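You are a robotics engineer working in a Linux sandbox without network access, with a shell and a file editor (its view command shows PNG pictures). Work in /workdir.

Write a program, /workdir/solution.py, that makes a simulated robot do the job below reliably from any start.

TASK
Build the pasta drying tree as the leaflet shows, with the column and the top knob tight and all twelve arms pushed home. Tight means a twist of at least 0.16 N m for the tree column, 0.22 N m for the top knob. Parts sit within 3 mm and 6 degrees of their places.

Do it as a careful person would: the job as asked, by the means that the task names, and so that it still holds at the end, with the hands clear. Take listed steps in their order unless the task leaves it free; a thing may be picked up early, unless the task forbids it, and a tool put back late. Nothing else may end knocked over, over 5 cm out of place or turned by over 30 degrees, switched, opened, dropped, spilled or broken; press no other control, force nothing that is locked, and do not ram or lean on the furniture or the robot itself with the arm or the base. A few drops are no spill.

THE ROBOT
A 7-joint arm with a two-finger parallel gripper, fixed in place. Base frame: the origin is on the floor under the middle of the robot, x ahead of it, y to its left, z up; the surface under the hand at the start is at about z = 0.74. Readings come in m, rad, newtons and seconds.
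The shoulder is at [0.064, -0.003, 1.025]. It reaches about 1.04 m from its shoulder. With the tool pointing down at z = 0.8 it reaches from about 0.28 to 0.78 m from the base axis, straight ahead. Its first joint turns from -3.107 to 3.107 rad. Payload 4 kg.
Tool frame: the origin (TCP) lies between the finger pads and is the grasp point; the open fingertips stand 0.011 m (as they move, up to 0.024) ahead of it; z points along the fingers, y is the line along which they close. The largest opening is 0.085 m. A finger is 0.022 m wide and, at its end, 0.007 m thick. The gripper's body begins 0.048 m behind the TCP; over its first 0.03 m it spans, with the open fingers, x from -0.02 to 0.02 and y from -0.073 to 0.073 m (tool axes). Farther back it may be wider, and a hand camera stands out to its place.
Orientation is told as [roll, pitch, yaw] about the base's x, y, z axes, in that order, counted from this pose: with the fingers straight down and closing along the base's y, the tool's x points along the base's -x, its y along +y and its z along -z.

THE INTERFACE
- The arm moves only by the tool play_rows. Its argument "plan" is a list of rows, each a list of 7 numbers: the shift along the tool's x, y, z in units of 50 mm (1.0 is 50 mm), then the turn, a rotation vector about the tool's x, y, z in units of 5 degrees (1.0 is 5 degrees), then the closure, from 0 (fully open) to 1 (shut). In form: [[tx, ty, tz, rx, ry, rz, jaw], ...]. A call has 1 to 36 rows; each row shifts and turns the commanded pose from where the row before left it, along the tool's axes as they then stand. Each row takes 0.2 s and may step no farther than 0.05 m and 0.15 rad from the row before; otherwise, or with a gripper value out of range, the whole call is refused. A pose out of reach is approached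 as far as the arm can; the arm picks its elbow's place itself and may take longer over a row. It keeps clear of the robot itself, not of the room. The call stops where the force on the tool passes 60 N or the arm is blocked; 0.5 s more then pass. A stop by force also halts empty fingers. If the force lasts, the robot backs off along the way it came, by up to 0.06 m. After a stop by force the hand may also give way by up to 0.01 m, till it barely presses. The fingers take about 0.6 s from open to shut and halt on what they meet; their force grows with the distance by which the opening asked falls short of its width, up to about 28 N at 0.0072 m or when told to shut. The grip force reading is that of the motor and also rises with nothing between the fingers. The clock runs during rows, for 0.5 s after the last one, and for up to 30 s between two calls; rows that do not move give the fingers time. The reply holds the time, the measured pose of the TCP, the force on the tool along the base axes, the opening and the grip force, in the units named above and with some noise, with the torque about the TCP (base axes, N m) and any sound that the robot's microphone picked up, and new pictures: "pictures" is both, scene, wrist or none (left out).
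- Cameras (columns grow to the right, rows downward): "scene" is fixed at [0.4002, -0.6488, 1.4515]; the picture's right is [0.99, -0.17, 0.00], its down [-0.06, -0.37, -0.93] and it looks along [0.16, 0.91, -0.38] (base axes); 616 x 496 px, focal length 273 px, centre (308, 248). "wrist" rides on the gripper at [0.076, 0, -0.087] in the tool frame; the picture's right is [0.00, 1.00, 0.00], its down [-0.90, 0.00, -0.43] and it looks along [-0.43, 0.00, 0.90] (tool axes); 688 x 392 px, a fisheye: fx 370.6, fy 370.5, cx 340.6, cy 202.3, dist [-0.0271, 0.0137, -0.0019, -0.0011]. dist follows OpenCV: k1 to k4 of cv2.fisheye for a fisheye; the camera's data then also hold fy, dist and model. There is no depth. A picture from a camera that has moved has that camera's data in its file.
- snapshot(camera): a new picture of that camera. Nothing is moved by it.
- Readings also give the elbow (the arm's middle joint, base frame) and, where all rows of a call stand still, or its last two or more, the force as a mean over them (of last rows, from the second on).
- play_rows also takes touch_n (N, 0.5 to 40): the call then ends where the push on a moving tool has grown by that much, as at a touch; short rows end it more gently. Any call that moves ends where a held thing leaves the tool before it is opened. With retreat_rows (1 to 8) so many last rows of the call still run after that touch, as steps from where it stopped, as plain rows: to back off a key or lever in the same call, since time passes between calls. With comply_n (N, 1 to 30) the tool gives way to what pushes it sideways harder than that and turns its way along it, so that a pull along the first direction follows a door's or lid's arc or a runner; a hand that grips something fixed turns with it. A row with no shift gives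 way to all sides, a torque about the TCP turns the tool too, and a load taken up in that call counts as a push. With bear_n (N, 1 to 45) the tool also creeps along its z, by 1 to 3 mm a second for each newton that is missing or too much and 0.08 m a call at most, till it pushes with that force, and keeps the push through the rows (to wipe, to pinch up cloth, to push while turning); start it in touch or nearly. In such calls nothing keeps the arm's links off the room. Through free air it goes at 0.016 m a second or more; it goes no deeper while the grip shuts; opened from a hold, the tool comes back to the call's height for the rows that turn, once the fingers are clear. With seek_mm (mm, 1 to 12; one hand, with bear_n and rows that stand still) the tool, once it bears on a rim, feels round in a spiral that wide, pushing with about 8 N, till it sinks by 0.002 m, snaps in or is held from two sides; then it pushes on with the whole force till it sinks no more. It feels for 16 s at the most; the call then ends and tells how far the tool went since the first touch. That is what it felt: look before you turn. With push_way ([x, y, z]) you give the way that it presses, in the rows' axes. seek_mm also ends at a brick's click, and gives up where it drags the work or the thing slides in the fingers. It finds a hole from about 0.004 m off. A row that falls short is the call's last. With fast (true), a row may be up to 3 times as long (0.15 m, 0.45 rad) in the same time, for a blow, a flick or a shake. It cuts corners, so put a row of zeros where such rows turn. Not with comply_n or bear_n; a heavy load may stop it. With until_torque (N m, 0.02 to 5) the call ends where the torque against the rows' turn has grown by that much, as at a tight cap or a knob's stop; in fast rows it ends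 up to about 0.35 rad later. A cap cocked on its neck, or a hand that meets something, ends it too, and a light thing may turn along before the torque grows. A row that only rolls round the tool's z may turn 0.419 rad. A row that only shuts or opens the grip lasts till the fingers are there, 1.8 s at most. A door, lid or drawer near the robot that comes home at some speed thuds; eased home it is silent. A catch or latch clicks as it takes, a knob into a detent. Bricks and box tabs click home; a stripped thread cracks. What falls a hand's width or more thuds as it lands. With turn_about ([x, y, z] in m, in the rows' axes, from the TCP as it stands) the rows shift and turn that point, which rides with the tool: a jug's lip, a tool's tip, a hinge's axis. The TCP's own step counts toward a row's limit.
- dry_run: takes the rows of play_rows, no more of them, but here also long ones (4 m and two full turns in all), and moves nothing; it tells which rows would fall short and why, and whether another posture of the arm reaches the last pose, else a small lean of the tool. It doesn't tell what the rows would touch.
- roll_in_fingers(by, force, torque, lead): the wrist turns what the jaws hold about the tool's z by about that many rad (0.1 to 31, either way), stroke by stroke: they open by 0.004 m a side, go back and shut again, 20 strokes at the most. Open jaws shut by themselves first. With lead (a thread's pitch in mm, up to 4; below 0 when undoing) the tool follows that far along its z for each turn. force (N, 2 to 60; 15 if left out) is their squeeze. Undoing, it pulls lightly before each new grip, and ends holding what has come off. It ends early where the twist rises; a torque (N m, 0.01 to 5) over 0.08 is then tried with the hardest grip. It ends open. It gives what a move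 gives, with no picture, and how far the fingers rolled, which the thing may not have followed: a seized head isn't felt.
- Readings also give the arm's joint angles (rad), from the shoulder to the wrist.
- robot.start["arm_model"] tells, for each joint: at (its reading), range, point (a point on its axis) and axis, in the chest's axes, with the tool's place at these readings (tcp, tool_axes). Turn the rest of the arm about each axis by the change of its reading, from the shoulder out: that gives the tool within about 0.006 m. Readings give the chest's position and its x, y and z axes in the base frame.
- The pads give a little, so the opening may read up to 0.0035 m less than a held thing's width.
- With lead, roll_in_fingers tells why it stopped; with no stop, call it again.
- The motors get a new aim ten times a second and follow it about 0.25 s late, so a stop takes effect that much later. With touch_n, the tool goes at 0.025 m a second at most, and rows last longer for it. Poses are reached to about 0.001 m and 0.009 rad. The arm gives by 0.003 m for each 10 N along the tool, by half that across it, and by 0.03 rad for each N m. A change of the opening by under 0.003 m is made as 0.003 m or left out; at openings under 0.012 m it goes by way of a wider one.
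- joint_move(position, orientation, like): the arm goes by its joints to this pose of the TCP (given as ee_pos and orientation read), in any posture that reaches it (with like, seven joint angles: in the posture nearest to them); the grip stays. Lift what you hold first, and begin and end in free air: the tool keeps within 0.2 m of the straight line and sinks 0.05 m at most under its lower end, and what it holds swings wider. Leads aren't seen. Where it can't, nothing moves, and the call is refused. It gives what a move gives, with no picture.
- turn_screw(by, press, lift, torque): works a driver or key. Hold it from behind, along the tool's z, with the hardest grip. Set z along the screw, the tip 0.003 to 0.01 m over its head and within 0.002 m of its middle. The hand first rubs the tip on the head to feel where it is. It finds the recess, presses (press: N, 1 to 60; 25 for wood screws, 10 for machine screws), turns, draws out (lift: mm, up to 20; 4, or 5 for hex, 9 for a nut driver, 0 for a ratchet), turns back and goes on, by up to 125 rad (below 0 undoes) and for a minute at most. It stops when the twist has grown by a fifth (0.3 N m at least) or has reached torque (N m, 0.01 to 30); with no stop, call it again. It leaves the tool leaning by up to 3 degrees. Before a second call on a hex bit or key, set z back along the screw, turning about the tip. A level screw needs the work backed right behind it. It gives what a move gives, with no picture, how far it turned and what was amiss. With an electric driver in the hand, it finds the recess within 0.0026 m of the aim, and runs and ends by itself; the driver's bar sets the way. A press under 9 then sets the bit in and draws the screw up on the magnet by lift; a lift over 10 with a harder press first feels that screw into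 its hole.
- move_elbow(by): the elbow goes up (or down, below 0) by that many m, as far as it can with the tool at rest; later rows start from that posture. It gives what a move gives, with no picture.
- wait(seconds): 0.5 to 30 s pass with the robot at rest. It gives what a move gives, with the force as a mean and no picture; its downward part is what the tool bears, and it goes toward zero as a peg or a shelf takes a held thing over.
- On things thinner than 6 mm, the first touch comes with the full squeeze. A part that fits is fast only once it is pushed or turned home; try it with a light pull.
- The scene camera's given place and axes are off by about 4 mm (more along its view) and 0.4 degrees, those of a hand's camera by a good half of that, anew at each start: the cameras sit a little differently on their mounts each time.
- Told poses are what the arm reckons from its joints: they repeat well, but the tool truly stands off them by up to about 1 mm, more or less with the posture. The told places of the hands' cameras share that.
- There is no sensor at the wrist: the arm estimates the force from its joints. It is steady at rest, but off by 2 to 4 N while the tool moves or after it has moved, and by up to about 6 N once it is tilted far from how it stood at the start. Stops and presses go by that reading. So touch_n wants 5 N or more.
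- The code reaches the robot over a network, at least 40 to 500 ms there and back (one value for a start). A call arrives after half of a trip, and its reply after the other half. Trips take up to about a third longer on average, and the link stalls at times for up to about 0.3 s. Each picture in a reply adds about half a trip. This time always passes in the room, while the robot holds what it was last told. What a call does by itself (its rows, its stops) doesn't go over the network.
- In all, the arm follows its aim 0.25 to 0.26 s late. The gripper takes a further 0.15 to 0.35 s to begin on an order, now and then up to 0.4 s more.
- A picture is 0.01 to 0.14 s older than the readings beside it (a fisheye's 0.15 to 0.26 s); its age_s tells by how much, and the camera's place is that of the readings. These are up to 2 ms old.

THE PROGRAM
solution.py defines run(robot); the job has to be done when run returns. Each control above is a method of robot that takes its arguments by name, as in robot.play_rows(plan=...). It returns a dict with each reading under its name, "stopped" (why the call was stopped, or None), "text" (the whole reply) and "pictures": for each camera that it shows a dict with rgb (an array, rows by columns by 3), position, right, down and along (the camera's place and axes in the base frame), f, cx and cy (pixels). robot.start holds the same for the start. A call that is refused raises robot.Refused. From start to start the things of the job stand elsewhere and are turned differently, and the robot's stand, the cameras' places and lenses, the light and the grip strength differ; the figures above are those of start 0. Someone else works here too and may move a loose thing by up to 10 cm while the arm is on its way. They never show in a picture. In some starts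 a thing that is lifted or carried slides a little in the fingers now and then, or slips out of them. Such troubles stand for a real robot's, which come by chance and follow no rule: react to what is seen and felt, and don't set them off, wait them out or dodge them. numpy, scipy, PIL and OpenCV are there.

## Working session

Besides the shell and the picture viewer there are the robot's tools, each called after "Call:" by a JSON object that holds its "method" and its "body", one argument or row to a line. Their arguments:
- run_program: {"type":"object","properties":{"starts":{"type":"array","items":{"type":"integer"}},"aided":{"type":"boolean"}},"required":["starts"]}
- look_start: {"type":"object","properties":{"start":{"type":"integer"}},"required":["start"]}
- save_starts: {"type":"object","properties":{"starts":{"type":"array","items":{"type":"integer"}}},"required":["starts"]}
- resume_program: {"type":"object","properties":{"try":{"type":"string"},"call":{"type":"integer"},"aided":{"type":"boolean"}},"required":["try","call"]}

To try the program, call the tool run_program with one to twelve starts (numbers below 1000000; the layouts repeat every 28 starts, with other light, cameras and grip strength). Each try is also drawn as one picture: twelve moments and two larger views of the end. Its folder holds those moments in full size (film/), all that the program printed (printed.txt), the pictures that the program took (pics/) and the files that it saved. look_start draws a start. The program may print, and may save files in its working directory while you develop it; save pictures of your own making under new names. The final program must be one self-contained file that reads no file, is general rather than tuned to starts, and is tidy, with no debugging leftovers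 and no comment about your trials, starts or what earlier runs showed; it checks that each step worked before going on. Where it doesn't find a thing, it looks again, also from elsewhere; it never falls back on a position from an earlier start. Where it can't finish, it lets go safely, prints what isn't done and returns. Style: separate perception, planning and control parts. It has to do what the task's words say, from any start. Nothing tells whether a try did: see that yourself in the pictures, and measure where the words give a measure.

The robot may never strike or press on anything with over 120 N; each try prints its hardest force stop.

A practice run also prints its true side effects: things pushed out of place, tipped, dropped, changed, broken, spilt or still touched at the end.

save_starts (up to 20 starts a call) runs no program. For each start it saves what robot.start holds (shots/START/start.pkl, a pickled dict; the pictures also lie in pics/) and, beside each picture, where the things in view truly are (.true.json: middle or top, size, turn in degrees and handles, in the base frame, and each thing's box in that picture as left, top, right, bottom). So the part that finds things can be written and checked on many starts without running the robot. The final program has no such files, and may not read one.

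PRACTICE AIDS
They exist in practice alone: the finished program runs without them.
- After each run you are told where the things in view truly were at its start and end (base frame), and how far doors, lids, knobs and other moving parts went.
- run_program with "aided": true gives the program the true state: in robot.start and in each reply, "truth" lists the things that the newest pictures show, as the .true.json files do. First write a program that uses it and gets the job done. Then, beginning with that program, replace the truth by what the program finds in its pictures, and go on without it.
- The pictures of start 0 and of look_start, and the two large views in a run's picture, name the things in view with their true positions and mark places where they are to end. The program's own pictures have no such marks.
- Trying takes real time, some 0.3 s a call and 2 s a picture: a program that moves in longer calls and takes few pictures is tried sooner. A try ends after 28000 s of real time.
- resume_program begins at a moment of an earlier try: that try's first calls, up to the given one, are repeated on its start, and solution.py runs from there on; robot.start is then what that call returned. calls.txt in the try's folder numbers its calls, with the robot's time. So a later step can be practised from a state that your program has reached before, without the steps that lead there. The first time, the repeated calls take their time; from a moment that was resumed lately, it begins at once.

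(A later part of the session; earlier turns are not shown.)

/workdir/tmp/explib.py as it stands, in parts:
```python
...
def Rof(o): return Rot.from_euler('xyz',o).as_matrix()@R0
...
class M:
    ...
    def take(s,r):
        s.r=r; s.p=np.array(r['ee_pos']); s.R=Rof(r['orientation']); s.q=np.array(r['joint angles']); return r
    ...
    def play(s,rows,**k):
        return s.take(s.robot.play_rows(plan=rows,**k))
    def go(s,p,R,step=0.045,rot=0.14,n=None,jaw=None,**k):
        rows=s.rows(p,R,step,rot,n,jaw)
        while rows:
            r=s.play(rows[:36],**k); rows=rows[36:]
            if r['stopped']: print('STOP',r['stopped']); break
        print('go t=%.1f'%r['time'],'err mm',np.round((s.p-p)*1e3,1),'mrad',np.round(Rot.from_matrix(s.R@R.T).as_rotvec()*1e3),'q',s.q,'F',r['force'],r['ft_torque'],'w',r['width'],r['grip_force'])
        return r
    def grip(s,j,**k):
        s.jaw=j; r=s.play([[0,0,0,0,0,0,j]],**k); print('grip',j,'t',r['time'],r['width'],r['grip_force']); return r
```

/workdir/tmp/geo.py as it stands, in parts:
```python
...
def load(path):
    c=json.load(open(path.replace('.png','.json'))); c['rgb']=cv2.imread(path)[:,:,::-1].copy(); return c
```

```bash
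cd /workdir; head -32 runs/007*/printed.txt; cat > tmp/mont.py <<'EOF'
import sys,cv2,glob,numpy as np
def mont(files,cols,out,scale=1.0):
    ims=[cv2.imread(f) if isinstance(f,str) else f for f in files]
    for f,i in zip(files,ims):
        if isinstance(f,str): cv2.putText(i,f.split('/')[-1][:-4],(4,16),0,0.55,(0,255,255),2)
    h=max(i.shape[0] for i in ims); w=max(i.shape[1] for i in ims)
    ims=[cv2.copyMakeBorder(i,0,h-i.shape[0],0,w-i.shape[1],0) for i in ims]
    while len(ims)%cols: ims.append(ims[0]*0)
    m=np.vstack([np.hstack(ims[k:k+cols]) for k in range(0,len(ims),cols)])
    cv2.imwrite(out,cv2.resize(m,None,fx=scale,fy=scale,interpolation=cv2.INTER_AREA))
if __name__=='__main__':
    d=glob.glob(f'/workdir/runs/{sys.argv[1]}_*')[0]
    f=sorted(glob.glob(d+'/pics/*_wrist.png'))
    sl=eval('np.s_['+sys.argv[2]+']') if len(sys.argv)>2 else np.s_[1:]
    f=list(np.array(f)[sl]); print(len(f))
    mont([str(x) for x in f],int(sys.argv[3]) if len(sys.argv)>3 else 3,'/workdir/tmp/a.png',float(sys.argv[4]) if len(sys.argv)>4 else 0.75)
EOF
python3 tmp/mont.py 007
```

```text
go t=4.3 err mm [ 0.2 -0.3  0.1] mrad [ 3. -0. -5.] q [ 1.023  0.347  0.463  1.286 -0.154  1.541  0.058] F [0.9, -0.1, 0.5] [-0.18, 0.19, -0.03] w 0.0853 0.0
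go t=7.9 err mm [-15.3 -15.7   2.6] mrad [ 1. -5.  4.] q [ 0.77   1.045  0.11   0.04  -0.105  2.053 -0.119] F [0.9, 0.6, 1.3] [-0.02, 0.26, -0.01] w 0.038 0.1
[]
go t=9.8 err mm [ 0.  -0.5  0.9] mrad [1. 6. 4.] q [ 0.784  1.009  0.094  0.396 -0.086  1.74  -0.101] F [0.1, 0.4, 0.8] [-0.15, -0.03, -0.03] w 0.038 0.2
grip 1 t 11.3 0.008 27.8
go t=12.8 err mm [ -0.8  -0.5 -30.9] mrad [ 1. -2. -3.] q [ 0.771  1.11   0.11   0.04  -0.106  1.99  -0.127] F [0.9, 1.7, 0.6] [-0.24, 0.13, 0.03] w 0.008 27.8
go t=15.9 err mm [-0.2 -0.8 -0.7] mrad [ 1. -2. -3.] q [ 0.773  0.403  0.185  1.34  -0.073  1.403  0.049] F [1.9, 0.7, -2.6] [-0.02, 0.37, 0.02] w 0.008 28.2
[]
go t=17.1 err mm [0.  0.4 0.1] mrad [0. 0. 8.] q [ 0.771  0.412  0.18   1.375 -0.073  1.36   0.058] F [1.2, -1.2, 1.9] [0.15, 0.12, 0.18] w 0.008 27.4
STOP stopped in row 5: the force on the tool changed by as much as was asked; the commanded pose now lies on the row's line, as far along as the tool got
go t=18.9 err mm [ 0.8  0.7 26.3] mrad [-1.  2.  8.] q [ 0.77   0.419  0.178  1.389 -0.073  1.34   0.059] F [0.9, -1.1, 0.9] [0.11, 0.12, 0.22] w 0.008 27.3
time: 18.9
ee_pos: [0.4378, 0.2917, 1.0263]
orientation: [0.0, -0.002, -2.492]
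force: [0.9, -1.1, 0.9]
ft_torque: [0.11, 0.12, 0.22]
width: 0.008
grip_force: 27.3
joint angles: [0.77, 0.419, 0.178, 1.389, -0.073, 1.34, 0.059]
elbow: [0.1881, 0.1159, 1.4089]
joints allow a turn about the tool's z of: [3.84, -4.014]
chest position: [-0.0002, -0.0001, 1.0248]
chest axes: [[1.0, 0.0, 0.0], [0.0, 1.0, 0.0], [0.0, 0.0, 1.0]]
stopped in row 5: the force on the tool changed by as much as was asked; the commanded pose now lies on the row's line, as far along as the tool got
time: 41.9
ee_pos: [0.438, 0.2935, 1.0249]
orientation: [0.007, 0.0, -2.85]
force: [1.9, 0.5, 2.7]
mean force: [1.92, 0.44, 2.61]
ft_torque: [-0.14, 0.36, 0.13]
width: 0.0
grip_force: 22.7
5
```

View /workdir/tmp/a.png

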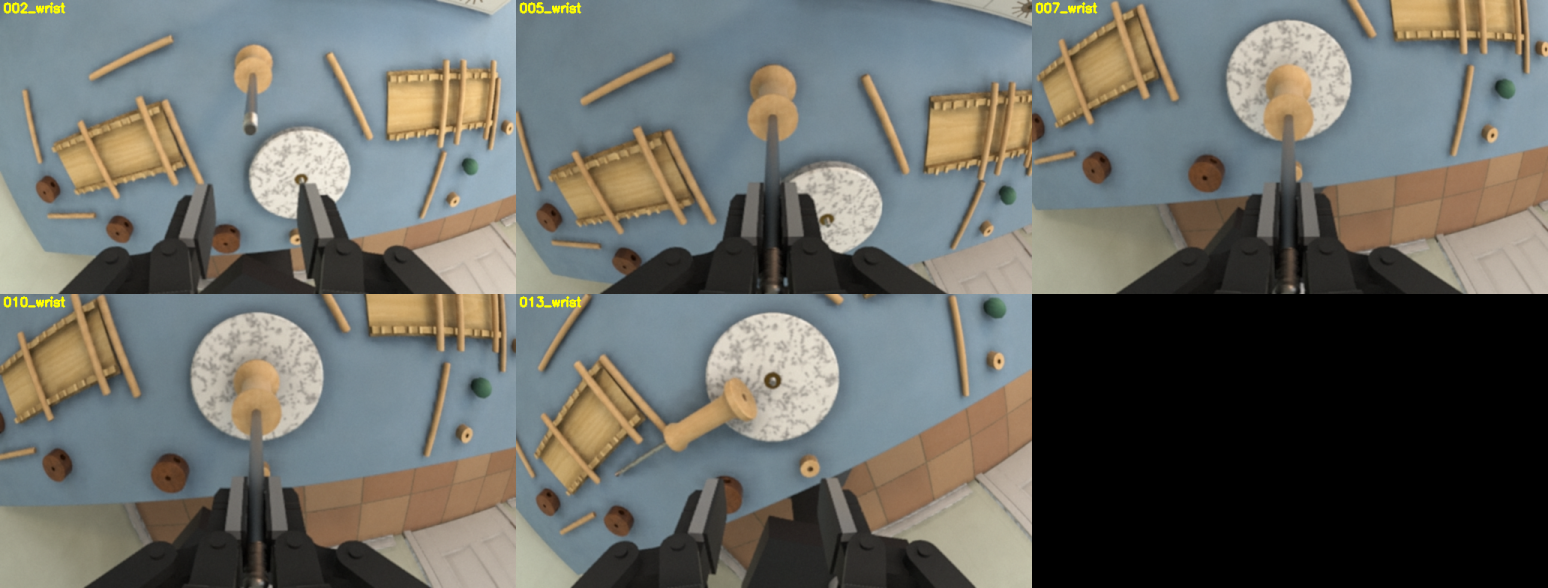

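```bash
cd /workdir; cat runs/007*/calls.txt; cat tmp/explib.py > solution.py; cat >> solution.py <<'EOF'
def run(robot):
    m=M(robot); m.jaw=1
    b=np.array([0.437,0.291,0]); Z=np.array([0,0,1.])
    m.go(b+Z*1.05,Rof([0,0,0.3]))
    R=Rof([0,0,0.3])
    m.go(b+Z*1.034,R,step=0.02,pictures='wrist')
    m.go(b+Z*1.0,R,step=0.002,touch_n=5)
    r=m.play([[0,0,0,0,0,0,1]]*6,bear_n=6,seek_mm=4,pictures='wrist'); print(r['text'])
    for k in range(4):
        r=m.play([[0,0,0,0,0,3.5,1]]*4+[[0,0,0,0,0,0,1]]*2,bear_n=6); print(r['time'],r['ee_pos'],r['orientation'],r['force'],r['ft_torque'],r['joint angles'][6],r['stopped'])
    r=m.play([[0,0,0,0,0,0,0.8]],pictures='wrist')
    r=m.take(robot.roll_in_fingers(by=31,force=30,torque=0.25,lead=1.25)); print(r['text'])
    r=m.play([[0,0,0,0,0,0,0.5]],pictures='wrist')
EOF
```

```text
1 4.3 s play_rows
2 7.9 s play_rows
3 9.8 s play_rows
4 11.3 s play_rows
5 12.8 s play_rows
6 15.9 s play_rows
7 17.1 s play_rows
8 18.9 s play_rows
9 41.9 s roll_in_fingers
10 43.6 s play_rows
```

Call:
{"method": "resume_program", "body": {
  "try": "007_start0",
  "call": 6,
  "aided": true
}}

```text
start 0: the program ran to its end; ended at 122 s after 11 calls; force stops 0; side effects: none; picture: runs/008_start0/film.png
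truly, at the start (base frame, m): marble base middle [0.437, 0.291, 0.759], turned -39.0 degrees; arm hub middle [0.112, 0.498, 0.754], turned 165.0 degrees; tree spacer middle [0.328, 0.202, 0.75], turned -157.0 degrees; drying arm middle [0.196, 0.773, 0.746], turned 34.0 degrees; drying arm middle [0.04, 0.619, 0.746], turned 134.0 degrees; drying arm middle [0.247, 0.595, 0.762], turned 52.0 degrees; drying arm middle [0.364, 0.478, 0.746], turned -126.0 degrees; arm hub middle [0.081, 0.689, 0.754], turned 69.0 degrees; tree spacer middle [0.805, -0.027, 0.75], turned 43.0 degrees; drying arm middle [0.435, 0.631, 0.746], turned 144.0 degrees; drying arm middle [0.349, 0.516, 0.762], turned 52.0 degrees; drying arm middle [0.59, 0.312, 0.746], turned -111.0 degrees; drying arm middle [0.792, 0.03, 0.746], turned 48.0 degrees; arm hub middle [0.243, 0.311, 0.754], turned -175.0 degrees; tree spacer middle [0.596, -0.042, 0.75], turned 105.0 degrees; drying arm middle [0.698, 0.174, 0.762], turned 46.0 degrees
truly, at the end (base frame, m): marble base middle [0.437, 0.291, 0.759], turned -39.0 degrees; arm hub middle [0.112, 0.498, 0.754], turned 165.0 degrees; tree spacer middle [0.328, 0.202, 0.75], turned -157.0 degrees; drying arm middle [0.196, 0.773, 0.746], turned 34.0 degrees; drying arm middle [0.04, 0.619, 0.746], turned 134.0 degrees; drying arm middle [0.247, 0.595, 0.762], turned 52.0 degrees; drying arm middle [0.364, 0.478, 0.746], turned -126.0 degrees; arm hub middle [0.081, 0.689, 0.754], turned 69.0 degrees; tree spacer middle [0.805, -0.027, 0.75], turned 43.0 degrees; drying arm middle [0.435, 0.631, 0.746], turned 144.0 degrees; drying arm middle [0.349, 0.516, 0.762], turned 52.0 degrees; drying arm middle [0.59, 0.312, 0.746], turned -111.0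 degrees; drying arm middle [0.792, 0.03, 0.746], turned 48.0 degrees; arm hub middle [0.243, 0.311, 0.754], turned -175.0 degrees; tree spacer middle [0.596, -0.042, 0.75], turned 105.0 degrees; drying arm middle [0.698, 0.174, 0.762], turned 46.0 degrees
go t=21.1 err mm [ 0.3 -0.3 -0.1] mrad [-2.  3.  7.] q [ 0.419  0.438 -0.377  1.318  0.157  1.419  2.662] F [3.4, 0.4, -1.5] [-0.15, 0.58, 0.04] w 0.008 27.9
go t=22.1 err mm [0.2 0.2 0.4] mrad [ 0.  0. -1.] q [ 0.417  0.443 -0.375  1.36   0.162  1.368  2.648] F [0.8, -0.3, 1.5] [-0.16, 0.05, 0.07] w 0.008 27.4
STOP stopped in row 7: the force on the tool changed by as much as was asked; the commanded pose now lies on the row's line, as far along as the tool got
go t=24.4 err mm [ 0.3  0.5 27.2] mrad [ 0.  0. -3.] q [ 0.417  0.449 -0.377  1.374  0.164  1.349  2.644] F [1.6, -0.2, 1.8] [-0.08, 0.26, -0.03] w 0.008 27.6
time: 41.8
ee_pos: [0.4385, 0.2913, 1.0265]
orientation: [0.004, -0.005, 0.286]
force: [-0.1, -0.8, 4.9]
mean force: [1.12, -0.05, 5.68]
ft_torque: [-0.09, 0.24, 0.03]
width: 0.008
grip_force: 27.8
joint angles: [0.401, 0.449, -0.394, 1.381, 0.171, 1.339, 2.628]
elbow: [0.228, 0.0652, 1.4049]
joints allow a turn about the tool's z of: [6.283, -1.222]
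the tool went since the first touch: [0.001, 0.0005, -0.0005]
chest position: [-0.0003, -0.0001, 1.0248]
chest axes: [[1.0, 0.0, 0.0001], [0.0, 1.0, 0.0001], [-0.0001, -0.0001, 1.0]]
44.9 [0.439, 0.2913, 1.0265] [0.005, 0.002, -0.921] [2.3, 0.3, 3.7] [-0.1, 0.2, -0.02] 1.513 None
48.0 [0.4386, 0.2908, 1.0264] [0.002, 0.007, -2.147] [0.8, -0.4, 5.1] [0.03, 0.05, 0.15] 0.374 None
51.1 [0.4369, 0.2912, 1.0179] [-0.002, -0.002, 2.918] [-0.1, -1.6, 1.5] [0.07, 0.34, 0.16] -0.756 None
54.1 [0.4381, 0.2921, 1.0174] [-0.005, -0.007, 1.695] [0.6, 2.5, 4.4] [-0.2, -0.11, 0.25] -1.88 None
time: 120.6
ee_pos: [0.4387, 0.2902, 1.0148]
orientation: [0.003, -0.009, 0.122]
force: [1.1, 0.0, 1.4]
mean force: [1.13, -0.03, 1.33]
ft_torque: [-0.04, 0.1, -0.01]
width: 0.0141
grip_force: 0.1
joint angles: [1.382, 0.707, 1.372, 1.454, -0.696, 1.524, -3.058]
elbow: [0.1221, 0.271, 1.3409]
chest position: [-0.0002, -0.0001, 1.0248]
chest axes: [[1.0, 0.0, 0.0], [0.0, 1.0, 0.0], [0.0, 0.0, 1.0]]
fingers rolled: 14.137
strokes: 6
```

```bash
cd /workdir; cat runs/008*/calls.txt; python3 tmp/mont.py 008 -4: 2 1
```

```text
1 4.3 s play_rows
2 7.9 s play_rows
3 9.8 s play_rows
4 11.3 s play_rows
5 12.8 s play_rows
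6 15.9 s play_rows
7 21.1 s play_rows
8 22.1 s play_rows
9 24.4 s play_rows
10 41.8 s play_rows
11 44.9 s play_rows
12 48.0 s play_rows
13 51.1 s play_rows
14 54.1 s play_rows
15 55.8 s play_rows
16 120.6 s roll_in_fingers
17 122.1 s play_rows
4
```

View /workdir/tmp/a.png

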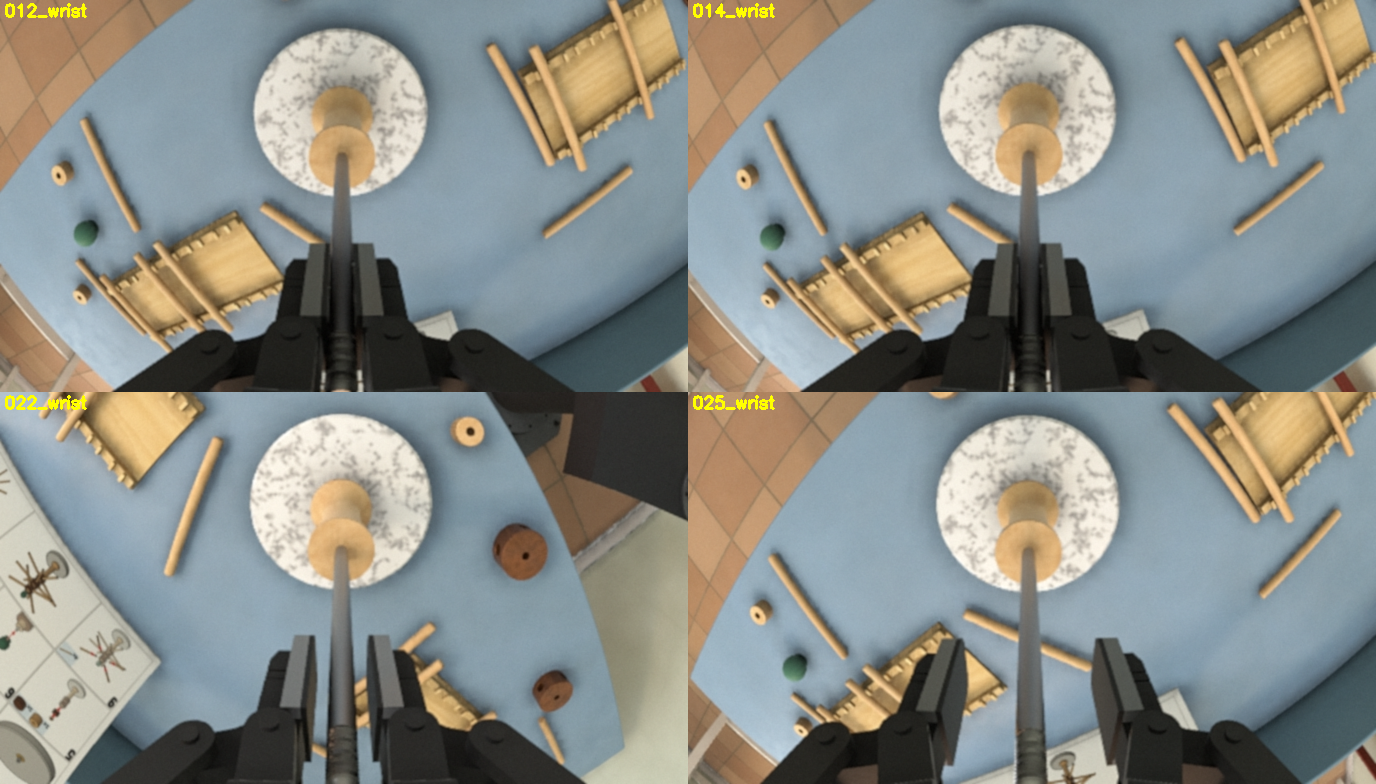

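```bash
cd /workdir; cat tmp/explib.py > solution.py; cat >> solution.py <<'EOF'
def run(robot):
    m=M(robot); m.jaw=0.8
    m.grip(0.8)
    for k in range(2):
        r=m.take(robot.roll_in_fingers(by=31,force=30,torque=0.25,lead=1.25)); print(r['text'])
        m.play([[0,0,0,0,0,0,0.8]],pictures='wrist')
        if 'stopped:' in r['text']: break
    m.play([[0,0,0,0,0,-4,0.8]]*3,pictures='wrist')
    m.grip(1)
    for k in range(10):
        r=m.play([[0,0,0,0,0,0.4,1]]+[[0,0,0,0,0,0,1]]*3,pictures='wrist' if k in (0,9) else 'none'); print(r['time'],r['orientation'],r['force'],r['ft_torque'],r['stopped'])
    for k in range(12):
        r=m.play([[0,0,0,0,0,-0.4,1]]+[[0,0,0,0,0,0,1]]*3,pictures='wrist' if k in (11,) else 'none'); print(r['time'],r['orientation'],r['force'],r['ft_torque'],r['stopped'])
EOF
```

```text
(no output)
```

Call:
{"method": "resume_program", "body": {
  "try": "008_start0",
  "call": 17
}}

```text
start 0: the program ran to its end; ended at 297 s after 29 calls; force stops 0; side effects: sk column is still touched; picture: runs/009_start0/film.png
truly, at the start (base frame, m): marble base middle [0.437, 0.291, 0.759], turned -39.0 degrees; arm hub middle [0.112, 0.498, 0.754], turned 165.0 degrees; tree spacer middle [0.328, 0.202, 0.75], turned -157.0 degrees; drying arm middle [0.196, 0.773, 0.746], turned 34.0 degrees; drying arm middle [0.04, 0.619, 0.746], turned 134.0 degrees; drying arm middle [0.247, 0.595, 0.762], turned 52.0 degrees; drying arm middle [0.364, 0.478, 0.746], turned -126.0 degrees; arm hub middle [0.081, 0.689, 0.754], turned 69.0 degrees; tree spacer middle [0.805, -0.027, 0.75], turned 43.0 degrees; drying arm middle [0.435, 0.631, 0.746], turned 144.0 degrees; drying arm middle [0.349, 0.516, 0.762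], turned 52.0 degrees; drying arm middle [0.59, 0.312, 0.746], turned -111.0 degrees; drying arm middle [0.792, 0.03, 0.746], turned 48.0 degrees; arm hub middle [0.243, 0.311, 0.754], turned -175.0 degrees; tree spacer middle [0.596, -0.042, 0.75], turned 105.0 degrees; drying arm middle [0.698, 0.174, 0.762], turned 46.0 degrees
truly, at the end (base frame, m): marble base middle [0.437, 0.291, 0.759], turned -39.0 degrees; arm hub middle [0.112, 0.498, 0.754], turned 165.0 degrees; tree spacer middle [0.328, 0.202, 0.75], turned -157.0 degrees; drying arm middle [0.196, 0.773, 0.746], turned 34.0 degrees; drying arm middle [0.04, 0.619, 0.746], turned 134.0 degrees; drying arm middle [0.247, 0.595, 0.762], turned 52.0 degrees; drying arm middle [0.364, 0.478, 0.746], turned -126.0 degrees; arm hub middle [0.081, 0.689, 0.754], turned 69.0 degrees; tree spacer middle [0.805, -0.027, 0.75], turned 43.0 degrees; drying arm middle [0.435, 0.631, 0.746], turned 144.0 degrees; drying arm middle [0.349, 0.516, 0.762], turned 52.0 degrees; drying arm middle [0.59, 0.312, 0.746], turned -111.0 degrees; drying arm middle [0.792, 0.03, 0.746], turned 48.0 degrees; arm hub middle [0.243, 0.311, 0.754], turned -175.0 degrees; tree spacer middle [0.596, -0.042, 0.75], turned 105.0 degrees; drying arm middle [0.698, 0.174, 0.762], turned 46.0 degrees
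grip 0.8 t 123.6 0.0172 0.0
time: 191.1
ee_pos: [0.4374, 0.2915, 1.0137]
orientation: [-0.007, 0.005, 2.28]
force: [0.7, -0.9, 1.9]
mean force: [0.96, -0.52, 1.85]
ft_torque: [0.17, 0.24, 0.12]
width: 0.0141
grip_force: 0.2
joint angles: [0.946, 0.436, 0.443, 1.436, -0.185, 1.304, -1.354]
elbow: [0.17, 0.143, 1.4049]
chest position: [-0.0002, -0.0001, 1.0248]
chest axes: [[1.0, 0.0, 0.0], [0.0, 1.0, 0.0], [0.0, 0.0, 1.0]]
fingers rolled: 10.402
strokes: 6
time: 257.6
ee_pos: [0.4385, 0.2901, 1.0141]
orientation: [-0.002, -0.005, 0.188]
force: [0.2, 0.1, 2.4]
mean force: [0.16, -0.04, 2.34]
ft_torque: [-0.05, -0.02, 0.08]
width: 0.0141
grip_force: 0.0
joint angles: [1.351, 0.651, 1.255, 1.449, -0.616, 1.475, -3.06]
elbow: [0.126, 0.2522, 1.3559]
chest position: [-0.0002, -0.0001, 1.0248]
chest axes: [[1.0, 0.0, 0.0], [0.0, 1.0, 0.0], [0.0, 0.0, 1.0]]
fingers rolled: 14.661
strokes: 6
grip 1 t 262.1 0.008 27.5
263.7 [-0.003, 0.003, 1.208] [0.9, 0.3, 2.4] [-0.17, 0.26, 0.08] None
265.4 [-0.003, 0.003, 1.174] [0.5, 1.0, 0.4] [-0.3, 0.24, -0.02] None
266.9 [-0.004, 0.002, 1.136] [1.1, 0.9, 0.2] [-0.28, 0.3, 0.04] None
268.5 [-0.004, 0.002, 1.107] [0.7, 0.7, 0.5] [-0.29, 0.22, 0.1] None
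270.1 [-0.003, 0.002, 1.068] [1.5, 0.9, 1.2] [-0.25, 0.34, 0.12] None
271.6 [-0.004, 0.002, 1.03] [2.3, 0.1, 0.4] [-0.12, 0.42, 0.14] None
273.1 [-0.004, 0.002, 0.995] [2.4, 0.6, 1.8] [-0.23, 0.42, 0.09] None
274.7 [-0.003, 0.002, 0.965] [1.5, 0.2, 0.6] [-0.21, 0.3, 0.1] None
276.3 [-0.002, 0.001, 0.93] [1.5, 0.3, 0.9] [-0.16, 0.34, 0.06] None
277.9 [-0.007, -0.002, 0.892] [1.1, 0.3, 1.3] [-0.07, 0.25, 0.08] None
279.6 [-0.007, -0.002, 0.925] [1.4, 0.2, 2.9] [-0.08, 0.36, 0.03] None
281.1 [-0.005, -0.002, 0.955] [1.5, 1.2, 2.0] [-0.24, 0.33, -0.02] None
282.7 [-0.005, -0.002, 0.993] [2.7, 1.1, 1.1] [-0.21, 0.46, 0.01] None
284.2 [-0.005, -0.002, 1.03] [1.4, 0.4, 2.2] [-0.11, 0.3, 0.03] None
285.8 [-0.004, -0.002, 1.061] [1.2, 0.4, 0.5] [-0.18, 0.28, 0.12] None
287.4 [-0.005, 0.0, 1.1] [2.1, -0.3, 2.6] [-0.2, 0.33, 0.2] None
289.0 [-0.007, 0.002, 1.136] [1.8, -0.4, 1.6] [-0.16, 0.28, 0.17] None
290.6 [-0.007, 0.005, 1.167] [0.8, -0.5, -0.6] [-0.18, 0.13, 0.14] None
292.1 [-0.005, 0.004, 1.206] [-0.6, -2.4, 1.6] [-0.24, 0.02, 0.13] None
293.7 [-0.007, 0.007, 1.234] [1.1, -3.2, 0.9] [-0.08, 0.24, 0.11] None
295.2 [-0.005, 0.004, 1.272] [-0.2, -3.1, 1.7] [-0.08, 0.19, 0.06] None
296.8 [-0.005, 0.003, 1.307] [1.8, -0.3, 0.7] [-0.06, 0.4, 0.08] None
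```

```bash
cd /workdir; head -32 runs/009*/printed.txt; cat runs/009*/calls.txt | tail -30 | head -10
```

```text
grip 0.8 t 123.6 0.0172 0.0
time: 191.1
ee_pos: [0.4374, 0.2915, 1.0137]
orientation: [-0.007, 0.005, 2.28]
force: [0.7, -0.9, 1.9]
mean force: [0.96, -0.52, 1.85]
ft_torque: [0.17, 0.24, 0.12]
width: 0.0141
grip_force: 0.2
joint angles: [0.946, 0.436, 0.443, 1.436, -0.185, 1.304, -1.354]
elbow: [0.17, 0.143, 1.4049]
chest position: [-0.0002, -0.0001, 1.0248]
chest axes: [[1.0, 0.0, 0.0], [0.0, 1.0, 0.0], [0.0, 0.0, 1.0]]
fingers rolled: 10.402
strokes: 6
time: 257.6
ee_pos: [0.4385, 0.2901, 1.0141]
orientation: [-0.002, -0.005, 0.188]
force: [0.2, 0.1, 2.4]
mean force: [0.16, -0.04, 2.34]
ft_torque: [-0.05, -0.02, 0.08]
width: 0.0141
grip_force: 0.0
joint angles: [1.351, 0.651, 1.255, 1.449, -0.616, 1.475, -3.06]
elbow: [0.126, 0.2522, 1.3559]
chest position: [-0.0002, -0.0001, 1.0248]
chest axes: [[1.0, 0.0, 0.0], [0.0, 1.0, 0.0], [0.0, 0.0, 1.0]]
fingers rolled: 14.661
strokes: 6
grip 1 t 262.1 0.008 27.5
263.7 [-0.003, 0.003, 1.208] [0.9, 0.3, 2.4] [-0.17, 0.26, 0.08] None
265.4 [-0.003, 0.003, 1.174] [0.5, 1.0, 0.4] [-0.3, 0.24, -0.02] None
17 122.1 s play_rows
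18 123.6 s play_rows
19 191.1 s roll_in_fingers
20 192.6 s play_rows
21 257.6 s roll_in_fingers
22 259.1 s play_rows
23 260.7 s play_rows
24 262.1 s play_rows
25 263.7 s play_rows
26 265.4 s play_rows
```

```bash
cd /workdir; cat tmp/explib.py > solution.py; cat >> solution.py <<'EOF'
def tr(m,name,near):
    c=[t for t in m.r['truth'] if t['name']==name]
    t=min(c,key=lambda t:np.linalg.norm(np.array(t['centre'])-near)); print(t); return t
def run(robot):
    m=M(robot); m.jaw=0.8; Z=np.array([0,0,1.]); b=np.array([0.4375,0.291,0])
    m.grip(0.1)
    m.go(b+Z*1.10,Rof([0,0,-1.5]))
    R=Rof([0,0,-2.5])
    h=np.array([0.243,0.311,0])
    m.go(h+Z*1.10,R)
    m.go(h+Z*0.80,R,pictures='wrist')
    m.go(h+Z*0.766,R,step=0.01)
    m.grip(1,pictures='wrist')
    m.go(h+Z*1.10,R)
    m.go(b+Z*1.10,R,pictures='wrist')
    m.go(b+Z*1.076,R,pictures='wrist')
    r=m.go(b+Z*1.055,R,step=0.002,touch_n=5)
    if r['stopped']:
        r=m.play([[0,0,0,0,0,0,1]]*6,bear_n=6,seek_mm=3,pictures='wrist'); print(r['text'])
    p=m.p.copy(); p[2]=1.005
    m.go(p,R,step=0.005,touch_n=8,pictures='wrist')
    tr(m,'arm hub',m.p)
    r=m.grip(0.2,pictures='wrist'); print(r['text'])
    tr(m,'arm hub',m.p)
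    m.go(b+Z*1.10,R,pictures='wrist')
    tr(m,'arm hub',m.p)
EOF
```

```text
(no output)
```

Call:
{"method": "resume_program", "body": {
  "try": "009_start0",
  "call": 22,
  "aided": true
}}

```text
start 0: the program ran to its end; ended at 276 s after 13 calls; force stops 0; side effects: none; picture: runs/010_start0/film.png
truly, at the start (base frame, m): marble base middle [0.437, 0.291, 0.759], turned -39.0 degrees; arm hub middle [0.112, 0.498, 0.754], turned 165.0 degrees; tree spacer middle [0.328, 0.202, 0.75], turned -157.0 degrees; drying arm middle [0.196, 0.773, 0.746], turned 34.0 degrees; drying arm middle [0.04, 0.619, 0.746], turned 134.0 degrees; drying arm middle [0.247, 0.595, 0.762], turned 52.0 degrees; drying arm middle [0.364, 0.478, 0.746], turned -126.0 degrees; arm hub middle [0.081, 0.689, 0.754], turned 69.0 degrees; tree spacer middle [0.805, -0.027, 0.75], turned 43.0 degrees; drying arm middle [0.435, 0.631, 0.746], turned 144.0 degrees; drying arm middle [0.349, 0.516, 0.762], turned 52.0 degrees; drying arm middle [0.59, 0.312, 0.746], turned -111.0 degrees; drying arm middle [0.792, 0.03, 0.746], turned 48.0 degrees; arm hub middle [0.243, 0.311, 0.754], turned -175.0 degrees; tree spacer middle [0.596, -0.042, 0.75], turned 105.0 degrees; drying arm middle [0.698, 0.174, 0.762], turned 46.0 degrees
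truly, at the end (base frame, m): marble base middle [0.437, 0.291, 0.759], turned -39.0 degrees; arm hub middle [0.112, 0.498, 0.754], turned 165.0 degrees; tree spacer middle [0.328, 0.202, 0.75], turned -157.0 degrees; drying arm middle [0.196, 0.773, 0.746], turned 34.0 degrees; drying arm middle [0.04, 0.619, 0.746], turned 134.0 degrees; drying arm middle [0.247, 0.595, 0.762], turned 52.0 degrees; drying arm middle [0.364, 0.478, 0.746], turned -126.0 degrees; arm hub middle [0.081, 0.689, 0.754], turned 69.0 degrees; tree spacer middle [0.805, -0.027, 0.75], turned 43.0 degrees; drying arm middle [0.435, 0.631, 0.746], turned 144.0 degrees; drying arm middle [0.349, 0.516, 0.762], turned 52.0 degrees; drying arm middle [0.59, 0.312, 0.746], turned -111.0 degrees; drying arm middle [0.792, 0.03, 0.746], turned 48.0 degrees; arm hub middle [0.243, 0.311, 0.754], turned -175.0 degrees; tree spacer middle [0.596, -0.042, 0.75], turned 105.0 degrees; drying arm middle [0.698, 0.174, 0.762], turned 46.0 degrees
] [-0.14, 0.49, 0.05] w 0.0769 0.1
go t=263.4 err mm [193.5 -21.4 -66.8] mrad [-6.000e+00 -1.000e+00  2.289e+03] q [ 1.332  1.122  2.028  1.408 -1.148  2.047 -3.063] F [1.5, 1.3, 0.8] [-0.2, 0.37, 0.03] w 0.0769 0.0
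go t=264.4 err mm [192.5 -22.4 232. ] mrad [-6.000e+00 -1.000e+00  2.289e+03] q [ 1.335  1.122  2.03   1.415 -1.145  2.046 -3.06 ] F [2.1, 0.1, 2.6] [-0.11, 0.47, 0.0] w 0.0769 0.1
go t=265.5 err mm [191.9 -22.3 265.7] mrad [-7.00e+00  1.00e+00  2.28e+03] q [ 1.335  1.124  2.03   1.419 -1.145  2.046 -3.067] F [2.1, -0.2, 1.0] [-0.03, 0.38, 0.04] w 0.0769 0.1
grip 1 t 267.2 0.008 27.8
go t=268.3 err mm [191.7 -21.3 -69.5] mrad [ -13.   -9. 2278.] q [ 1.339  1.133  2.046  1.429 -1.157  2.047 -3.061] F [3.0, 3.1, 0.7] [0.05, 0.13, 0.06] w 0.008 27.3
go t=269.3 err mm [ -3.4  -2.6 -69.1] mrad [ -13.  -17. 2273.] q [ 1.34   1.131  2.047  1.438 -1.155  2.046 -3.061] F [2.7, 4.5, 0.8] [-0.09, 0.1, 0.06] w 0.008 28.0
go t=270.4 err mm [ -3.9  -3.6 -44.8] mrad [ -14.  -21. 2268.] q [ 1.342  1.131  2.049  1.445 -1.155  2.044 -3.06 ] F [3.4, 4.1, 2.9] [-0.03, 0.25, 0.07] w 0.008 28.1
go t=271.4 err mm [ -4.3  -4.3 -23.5] mrad [ -14.  -18. 2264.] q [ 1.342  1.131  2.051  1.447 -1.154  2.044 -3.063] F [4.5, 4.6, 4.1] [0.08, 0.4, 0.07] w 0.008 27.6
go t=272.4 err mm [-0.3 -0.5 26.7] mrad [ -15.  -25. 2257.] q [ 1.346  1.129  2.054  1.454 -1.154  2.042 -3.065] F [3.3, 4.7, 4.8] [0.08, 0.25, 0.08] w 0.008 28.5
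{'name': 'arm hub', 'centre': [0.243, 0.311, 0.754], 'size': [0.056, 0.056, 0.028], 'yaw': -175.0, 'tilt': 0, 'foot_top_z': [0.74, 0.768]}
grip 0.2 t 275.0 0.0689 0.0
time: 275.0
ee_pos: [0.4333, 0.2877, 1.0312]
orientation: [0.012, -0.014, -0.239]
force: [2.2, -0.4, 0.3]
mean force: [2.0, 1.03, 0.48]
ft_torque: [-0.14, 0.4, 0.02]
width: 0.0689
grip_force: 0.0
joint angles: [1.344, 1.131, 2.049, 1.443, -1.154, 2.042, -3.07]
elbow: [0.1602, 0.3701, 1.1991]
joints allow a turn about the tool's z of: [0.0, -6.283]
chest position: [-0.0002, -0.0001, 1.0248]
chest axes: [[1.0, 0.0, 0.0], [0.0, 1.0, 0.0], [0.0, 0.0, 1.0]]
{'name': 'arm hub', 'centre': [0.243, 0.311, 0.754], 'size': [0.056, 0.056, 0.028], 'yaw': -175.0, 'tilt': 0, 'foot_top_z': [0.74, 0.768]}
go t=276.1 err mm [ -4.2  -3.4 -68.8] mrad [ -14.  -18. 2261.] q [ 1.344  1.129  2.049  1.443 -1.154  2.042 -3.07 ] F [2.3, -0.3, 0.3] [-0.15, 0.41, 0.02] w 0.0689 0.1
{'name': 'arm hub', 'centre': [0.243, 0.311, 0.754], 'size': [0.056, 0.056, 0.028], 'yaw': -175.0, 'tilt': 0, 'foot_top_z': [0.74, 0.768]}
```

```bash
cd /workdir; head -14 runs/010*/printed.txt; tail -2 runs/010*/calls.txt; python3 tmp/mont.py 010 -6:
```

```text
grip 0.1 t 260.7 0.0769 0.0
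go t=262.4 err mm [  0.2  -0.4 -65.8] mrad [  -5.   -2. 1298.] q [ 1.33   1.121  2.028  1.401 -1.15   2.049 -3.061] F [2.5, 0.6, 0.3] [-0.14, 0.49, 0.05] w 0.0769 0.1
go t=263.4 err mm [193.5 -21.4 -66.8] mrad [-6.000e+00 -1.000e+00  2.289e+03] q [ 1.332  1.122  2.028  1.408 -1.148  2.047 -3.063] F [1.5, 1.3, 0.8] [-0.2, 0.37, 0.03] w 0.0769 0.0
go t=264.4 err mm [192.5 -22.4 232. ] mrad [-6.000e+00 -1.000e+00  2.289e+03] q [ 1.335  1.122  2.03   1.415 -1.145  2.046 -3.06 ] F [2.1, 0.1, 2.6] [-0.11, 0.47, 0.0] w 0.0769 0.1
go t=265.5 err mm [191.9 -22.3 265.7] mrad [-7.00e+00  1.00e+00  2.28e+03] q [ 1.335  1.124  2.03   1.419 -1.145  2.046 -3.067] F [2.1, -0.2, 1.0] [-0.03, 0.38, 0.04] w 0.0769 0.1
grip 1 t 267.2 0.008 27.8
go t=268.3 err mm [191.7 -21.3 -69.5] mrad [ -13.   -9. 2278.] q [ 1.339  1.133  2.046  1.429 -1.157  2.047 -3.061] F [3.0, 3.1, 0.7] [0.05, 0.13, 0.06] w 0.008 27.3
go t=269.3 err mm [ -3.4  -2.6 -69.1] mrad [ -13.  -17. 2273.] q [ 1.34   1.131  2.047  1.438 -1.155  2.046 -3.061] F [2.7, 4.5, 0.8] [-0.09, 0.1, 0.06] w 0.008 28.0
go t=270.4 err mm [ -3.9  -3.6 -44.8] mrad [ -14.  -21. 2268.] q [ 1.342  1.131  2.049  1.445 -1.155  2.044 -3.06 ] F [3.4, 4.1, 2.9] [-0.03, 0.25, 0.07] w 0.008 28.1
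go t=271.4 err mm [ -4.3  -4.3 -23.5] mrad [ -14.  -18. 2264.] q [ 1.342  1.131  2.051  1.447 -1.154  2.044 -3.063] F [4.5, 4.6, 4.1] [0.08, 0.4, 0.07] w 0.008 27.6
go t=272.4 err mm [-0.3 -0.5 26.7] mrad [ -15.  -25. 2257.] q [ 1.346  1.129  2.054  1.454 -1.154  2.042 -3.065] F [3.3, 4.7, 4.8] [0.08, 0.25, 0.08] w 0.008 28.5
{'name': 'arm hub', 'centre': [0.243, 0.311, 0.754], 'size': [0.056, 0.056, 0.028], 'yaw': -175.0, 'tilt': 0, 'foot_top_z': [0.74, 0.768]}
grip 0.2 t 275.0 0.0689 0.0
time: 275.0
34 275.0 s play_rows
35 276.1 s play_rows
6
```

View /workdir/tmp/a.png

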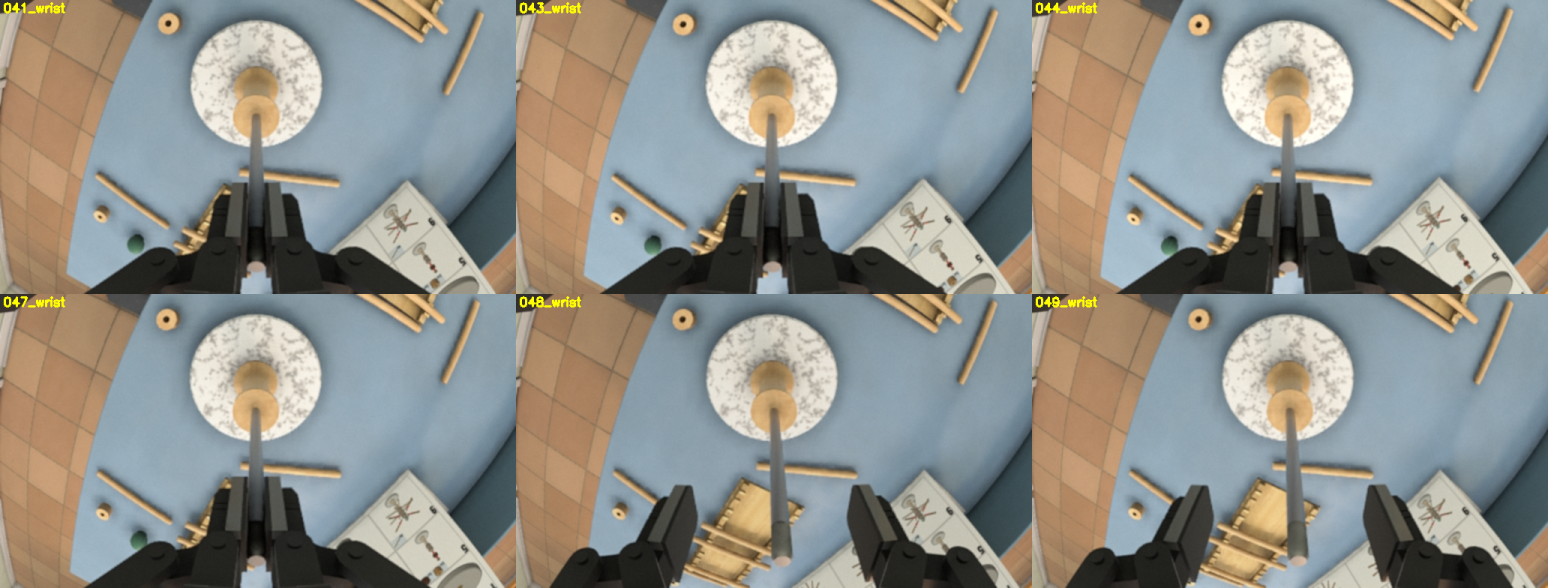

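```bash
cd /workdir; python3 - <<'EOF'
import sys; sys.path.insert(0,'tmp')
from geo import *
np.set_printoptions(precision=4,suppress=True)
for st in (0,1,5):
    s=pickle.load(open(f'shots/{st}/start.pkl','rb')); m=s['arm_model']
    P=np.array(m['point']+[m['tcp']]); A=np.array(m['axis']); T=np.array(m['tool_axes'])
    for i in range(7):
        R=Rot.from_rotvec(-A[i]/np.linalg.norm(A[i])*m['at'][i]).as_matrix()
        P[i+1:]=(P[i+1:]-P[i])@R.T+P[i]; A[i+1:]=A[i+1:]@R.T; T=T@R.T
    print(np.hstack([P[:7],A])); print(P[7],T.ravel()); print(s['chest position'],s['chest axes'],m['range'])
for st in range(14):
    s=pickle.load(open(f'shots/{st}/start.pkl','rb')); w=s['pictures']['wrist']; c=s['pictures']['scene']
    R=Rot.from_euler('xyz',s['orientation']).as_matrix()@np.diag([-1,1,-1.])
    print(st,s['ee_pos'],s['orientation'],s['chest position'],s['joint angles'],R.T@(w['position']-s['ee_pos']),R.T@w['along'],w['f'],w['rgb'].shape,c['position'],c['f'],c['rgb'].shape)
EOF
```

```text
[[ 0.06    0.     -0.1284  0.      0.      1.    ]
 [ 0.06   -0.0054 -0.     -0.0001  1.      0.    ]
 [ 0.06   -0.0117  0.2104  0.      0.0001 -1.    ]
 [ 0.06   -0.0053  0.4208 -0.0001  1.     -0.    ]
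 [ 0.06    0.001   0.6292  0.0001  0.     -1.    ]
 [ 0.0599  0.0012  0.7352 -0.0001  1.     -0.    ]
 [ 0.06    0.0013  0.9027  0.0001  0.     -1.    ]]
[0.0599 0.0012 1.0447] [-1.     -0.0001 -0.0001  0.     -1.     -0.     -0.0001 -0.      1.    ]
[-0.0002, -0.0001, 1.0248] [[1.0, 0.0, 0.0], [0.0, 1.0, 0.0], [0.0, 0.0, 1.0]] [[-3.05433, 3.05433], [-2.19911, 2.19911], [-3.05433, 3.05433], [0.03491, 2.53073], [-3.05433, 3.05433], [-2.04204, 2.04204], [-3.05433, 3.05433]]
[[ 0.06    0.     -0.1284  0.      0.      1.    ]
 [ 0.06   -0.0054  0.     -0.      1.      0.    ]
 [ 0.06   -0.0117  0.2104  0.0001 -0.     -1.    ]
 [ 0.06   -0.0054  0.4207 -0.0001  1.      0.    ]
 [ 0.06    0.001   0.6292  0.0002  0.     -1.    ]
 [ 0.0599  0.0012  0.7351  0.      1.      0.0001]
 [ 0.06    0.0013  0.9025  0.0002  0.0001 -1.    ]]
[0.06   0.0013 1.0446] [-1.     -0.     -0.0002  0.     -1.     -0.0001 -0.0002 -0.0001  1.    ]
[-0.0, 0.0, 1.0248] [[1.0, 0.0004, 0.0], [-0.0004, 1.0, 0.0], [0.0, 0.0, 1.0]] [[-3.05433, 3.05433], [-2.19911, 2.19911], [-3.05433, 3.05433], [0.03491, 2.53073], [-3.05433, 3.05433], [-2.04204, 2.04204], [-3.05433, 3.05433]]
[[ 0.06    0.     -0.1284  0.      0.      1.    ]
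 [ 0.06   -0.0054 -0.     -0.0001  1.      0.    ]
 [ 0.06   -0.0118  0.2104  0.      0.     -1.    ]
 [ 0.06   -0.0054  0.4208 -0.0001  1.     -0.    ]
 [ 0.06    0.001   0.6292 -0.      0.0001 -1.    ]
 [ 0.0601  0.0012  0.7351 -0.0001  1.     -0.    ]
 [ 0.0601  0.0013  0.9025  0.0001 -0.     -1.    ]]
[0.0601 0.0014 1.0446] [-1.     -0.0002 -0.0001  0.0002 -1.      0.     -0.0001  0.      1.    ]
[-0.0001, -0.0, 1.0248] [[1.0, 0.0004, 0.0], [-0.0004, 1.0, 0.0], [0.0, 0.0, 1.0]] [[-3.05433, 3.05433], [-2.19911, 2.19911], [-3.05433, 3.05433], [0.03491, 2.53073], [-3.05433, 3.05433], [-2.04204, 2.04204], [-3.05433, 3.05433]]
0 [0.2868, 0.3282, 1.0042] [0.001, -0.003, -0.002] [-0.0002, -0.0001, 1.0248] [0.963, 0.255, -0.002, 1.7, 0.002, 1.182, 2.176] [ 0.0764 -0.0003 -0.0871] [-0.431   0.0028  0.9024] 370.6 (392, 688, 3) [ 0.4002 -0.6488  1.4515] 272.9 (496, 616, 3)
1 [0.3401, -0.2467, 0.9924] [0.0, 0.0, 0.0] [-0.0, 0.0, 1.0248] [-0.56, 0.211, 0.202, 1.805, -0.047, 1.131, -2.363] [ 0.0761 -0.0003 -0.0873] [-0.4299  0.0012  0.903 ] 370.6 (392, 688, 3) [0.4005 0.4995 1.451 ] 206.4 (496, 616, 3)
2 [0.3284, -0.3217, 1.0596] [0.0, 0.0, 0.0] [0.0001, 0.0001, 1.0248] [-0.876, 0.265, 0.005, 1.503, -0.002, 1.374, -2.26] [ 0.0752 -0.0001 -0.0872] [-0.432   0.0004  0.9019] 370.6 (392, 688, 3) [0.4004 0.4993 1.2911] 206.4 (496, 616, 3)
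3 [0.2709, 0.3715, 0.9973] [0.0, 0.0, 0.0] [0.0, -0.0001, 1.0247] [1.035, 0.328, -0.021, 1.623, 0.007, 1.19, 2.082] [ 0.0756 -0.0005 -0.0872] [-0.4308  0.0022  0.9025] 370.6 (392, 688, 3) [0.3999 0.6496 1.4508] 301.5 (496, 616, 3)
4 [0.3175, -0.3326, 1.0673] [0.0, 0.0, 0.002] [0.0001, -0.0001, 1.0249] [-0.913, 0.267, 0.005, 1.477, -0.002, 1.398, -2.224] [ 0.0761 -0.0003 -0.0872] [-0.4304 -0.0013  0.9027] 370.6 (392, 688, 3) [0.0508 0.4994 1.2912] 247.4 (496, 616, 3)
5 [0.4178, -0.3124, 0.9933] [0.002, 0.0, 0.002] [-0.0001, -0.0, 1.0248] [-0.606, 0.436, 0.176, 1.473, -0.08, 1.241, -2.347] [ 0.0761 -0.0005 -0.0875] [-0.4292 -0.0001  0.9032] 370.6 (392, 688, 3) [0.0505 0.6493 1.2911] 267.1 (496, 616, 3)
6 [0.4759, 0.2098, 1.0286] [0.0, 0.0, 0.0] [-0.0001, 0.0, 1.0249] [0.044, 0.475, -0.674, 1.405, 0.295, 1.363, 2.419] [ 0.0754 -0.0005 -0.0871] [-0.4308 -0.0009  0.9025] 370.6 (392, 688, 3) [ 0.0508 -0.6495  1.4512] 236.3 (496, 616, 3)
7 [0.348, 0.2348, 1.0741] [0.0, 0.0, 0.0] [0.0, -0.0002, 1.0248] [0.445, 0.162, -0.281, 1.597, 0.045, 1.389, 2.41] [ 0.0761 -0.0003 -0.0873] [-0.4298 -0.0009  0.9029] 370.6 (392, 688, 3) [0.3999 0.6494 1.4509] 284.1 (496, 616, 3)
8 [0.5265, 0.1354, 1.0922] [0.0, 0.0, 0.0] [-0.0, 0.0001, 1.0248] [-0.113, 0.506, -0.717, 1.157, 0.325, 1.587, 2.609] [ 0.0756 -0.0005 -0.0875] [-0.4306 -0.0004  0.9026] 370.6 (392, 688, 3) [ 0.0508 -0.6494  1.2913] 307.7 (496, 616, 3)
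9 [0.5318, 0.0692, 1.0143] [0.0, -0.002, 0.0] [-0.0, 0.0, 1.0249] [-0.403, 0.597, -0.955, 1.395, 0.485, 1.395, 2.59] [ 0.0753 -0.0006 -0.0872] [-0.4293  0.0009  0.9032] 370.6 (392, 688, 3) [0.0505 0.5    1.4509] 210.6 (496, 616, 3)
10 [0.4244, 0.2779, 1.0719] [0.0, 0.0, 0.0] [-0.0001, -0.0001, 1.0248] [0.539, 0.363, -0.164, 1.333, 0.058, 1.45, 2.442] [ 0.0753  0.0002 -0.0874] [-0.4297  0.0023  0.903 ] 370.6 (392, 688, 3) [ 0.0507 -0.6493  1.4512] 246.0 (496, 616, 3)
11 [0.139, 0.4062, 0.988] [0.0, -0.002, 0.0] [0.0, 0.0001, 1.0248] [1.36, 0.307, -0.023, 1.684, 0.009, 1.15, 1.758] [ 0.0759  0.0006 -0.0875] [-0.4302 -0.0011  0.9028] 370.6 (392, 688, 3) [0.2203 0.5    1.4507] 284.0 (496, 616, 3)
12 [0.3003, 0.3482, 1.0058] [0.0, 0.0, 0.002] [-0.0001, 0.0, 1.0247] [0.965, 0.311, 0.002, 1.618, 0.0, 1.213, 2.18] [ 0.076  -0.0003 -0.0875] [-0.4311 -0.0008  0.9022] 370.6 (392, 688, 3) [0.3999 0.4997 1.4508] 235.0 (496, 616, 3)
13 [0.2583, 0.3808, 1.0585] [0.002, 0.0, 0.0] [-0.0001, 0.0001, 1.0249] [1.07, 0.29, -0.024, 1.473, 0.007, 1.377, 2.047] [ 0.0757 -0.0007 -0.0873] [-0.4308  0.0005  0.9025] 370.6 (392, 688, 3) [0.3998 0.4997 1.2908] 212.6 (496, 616, 3)
```

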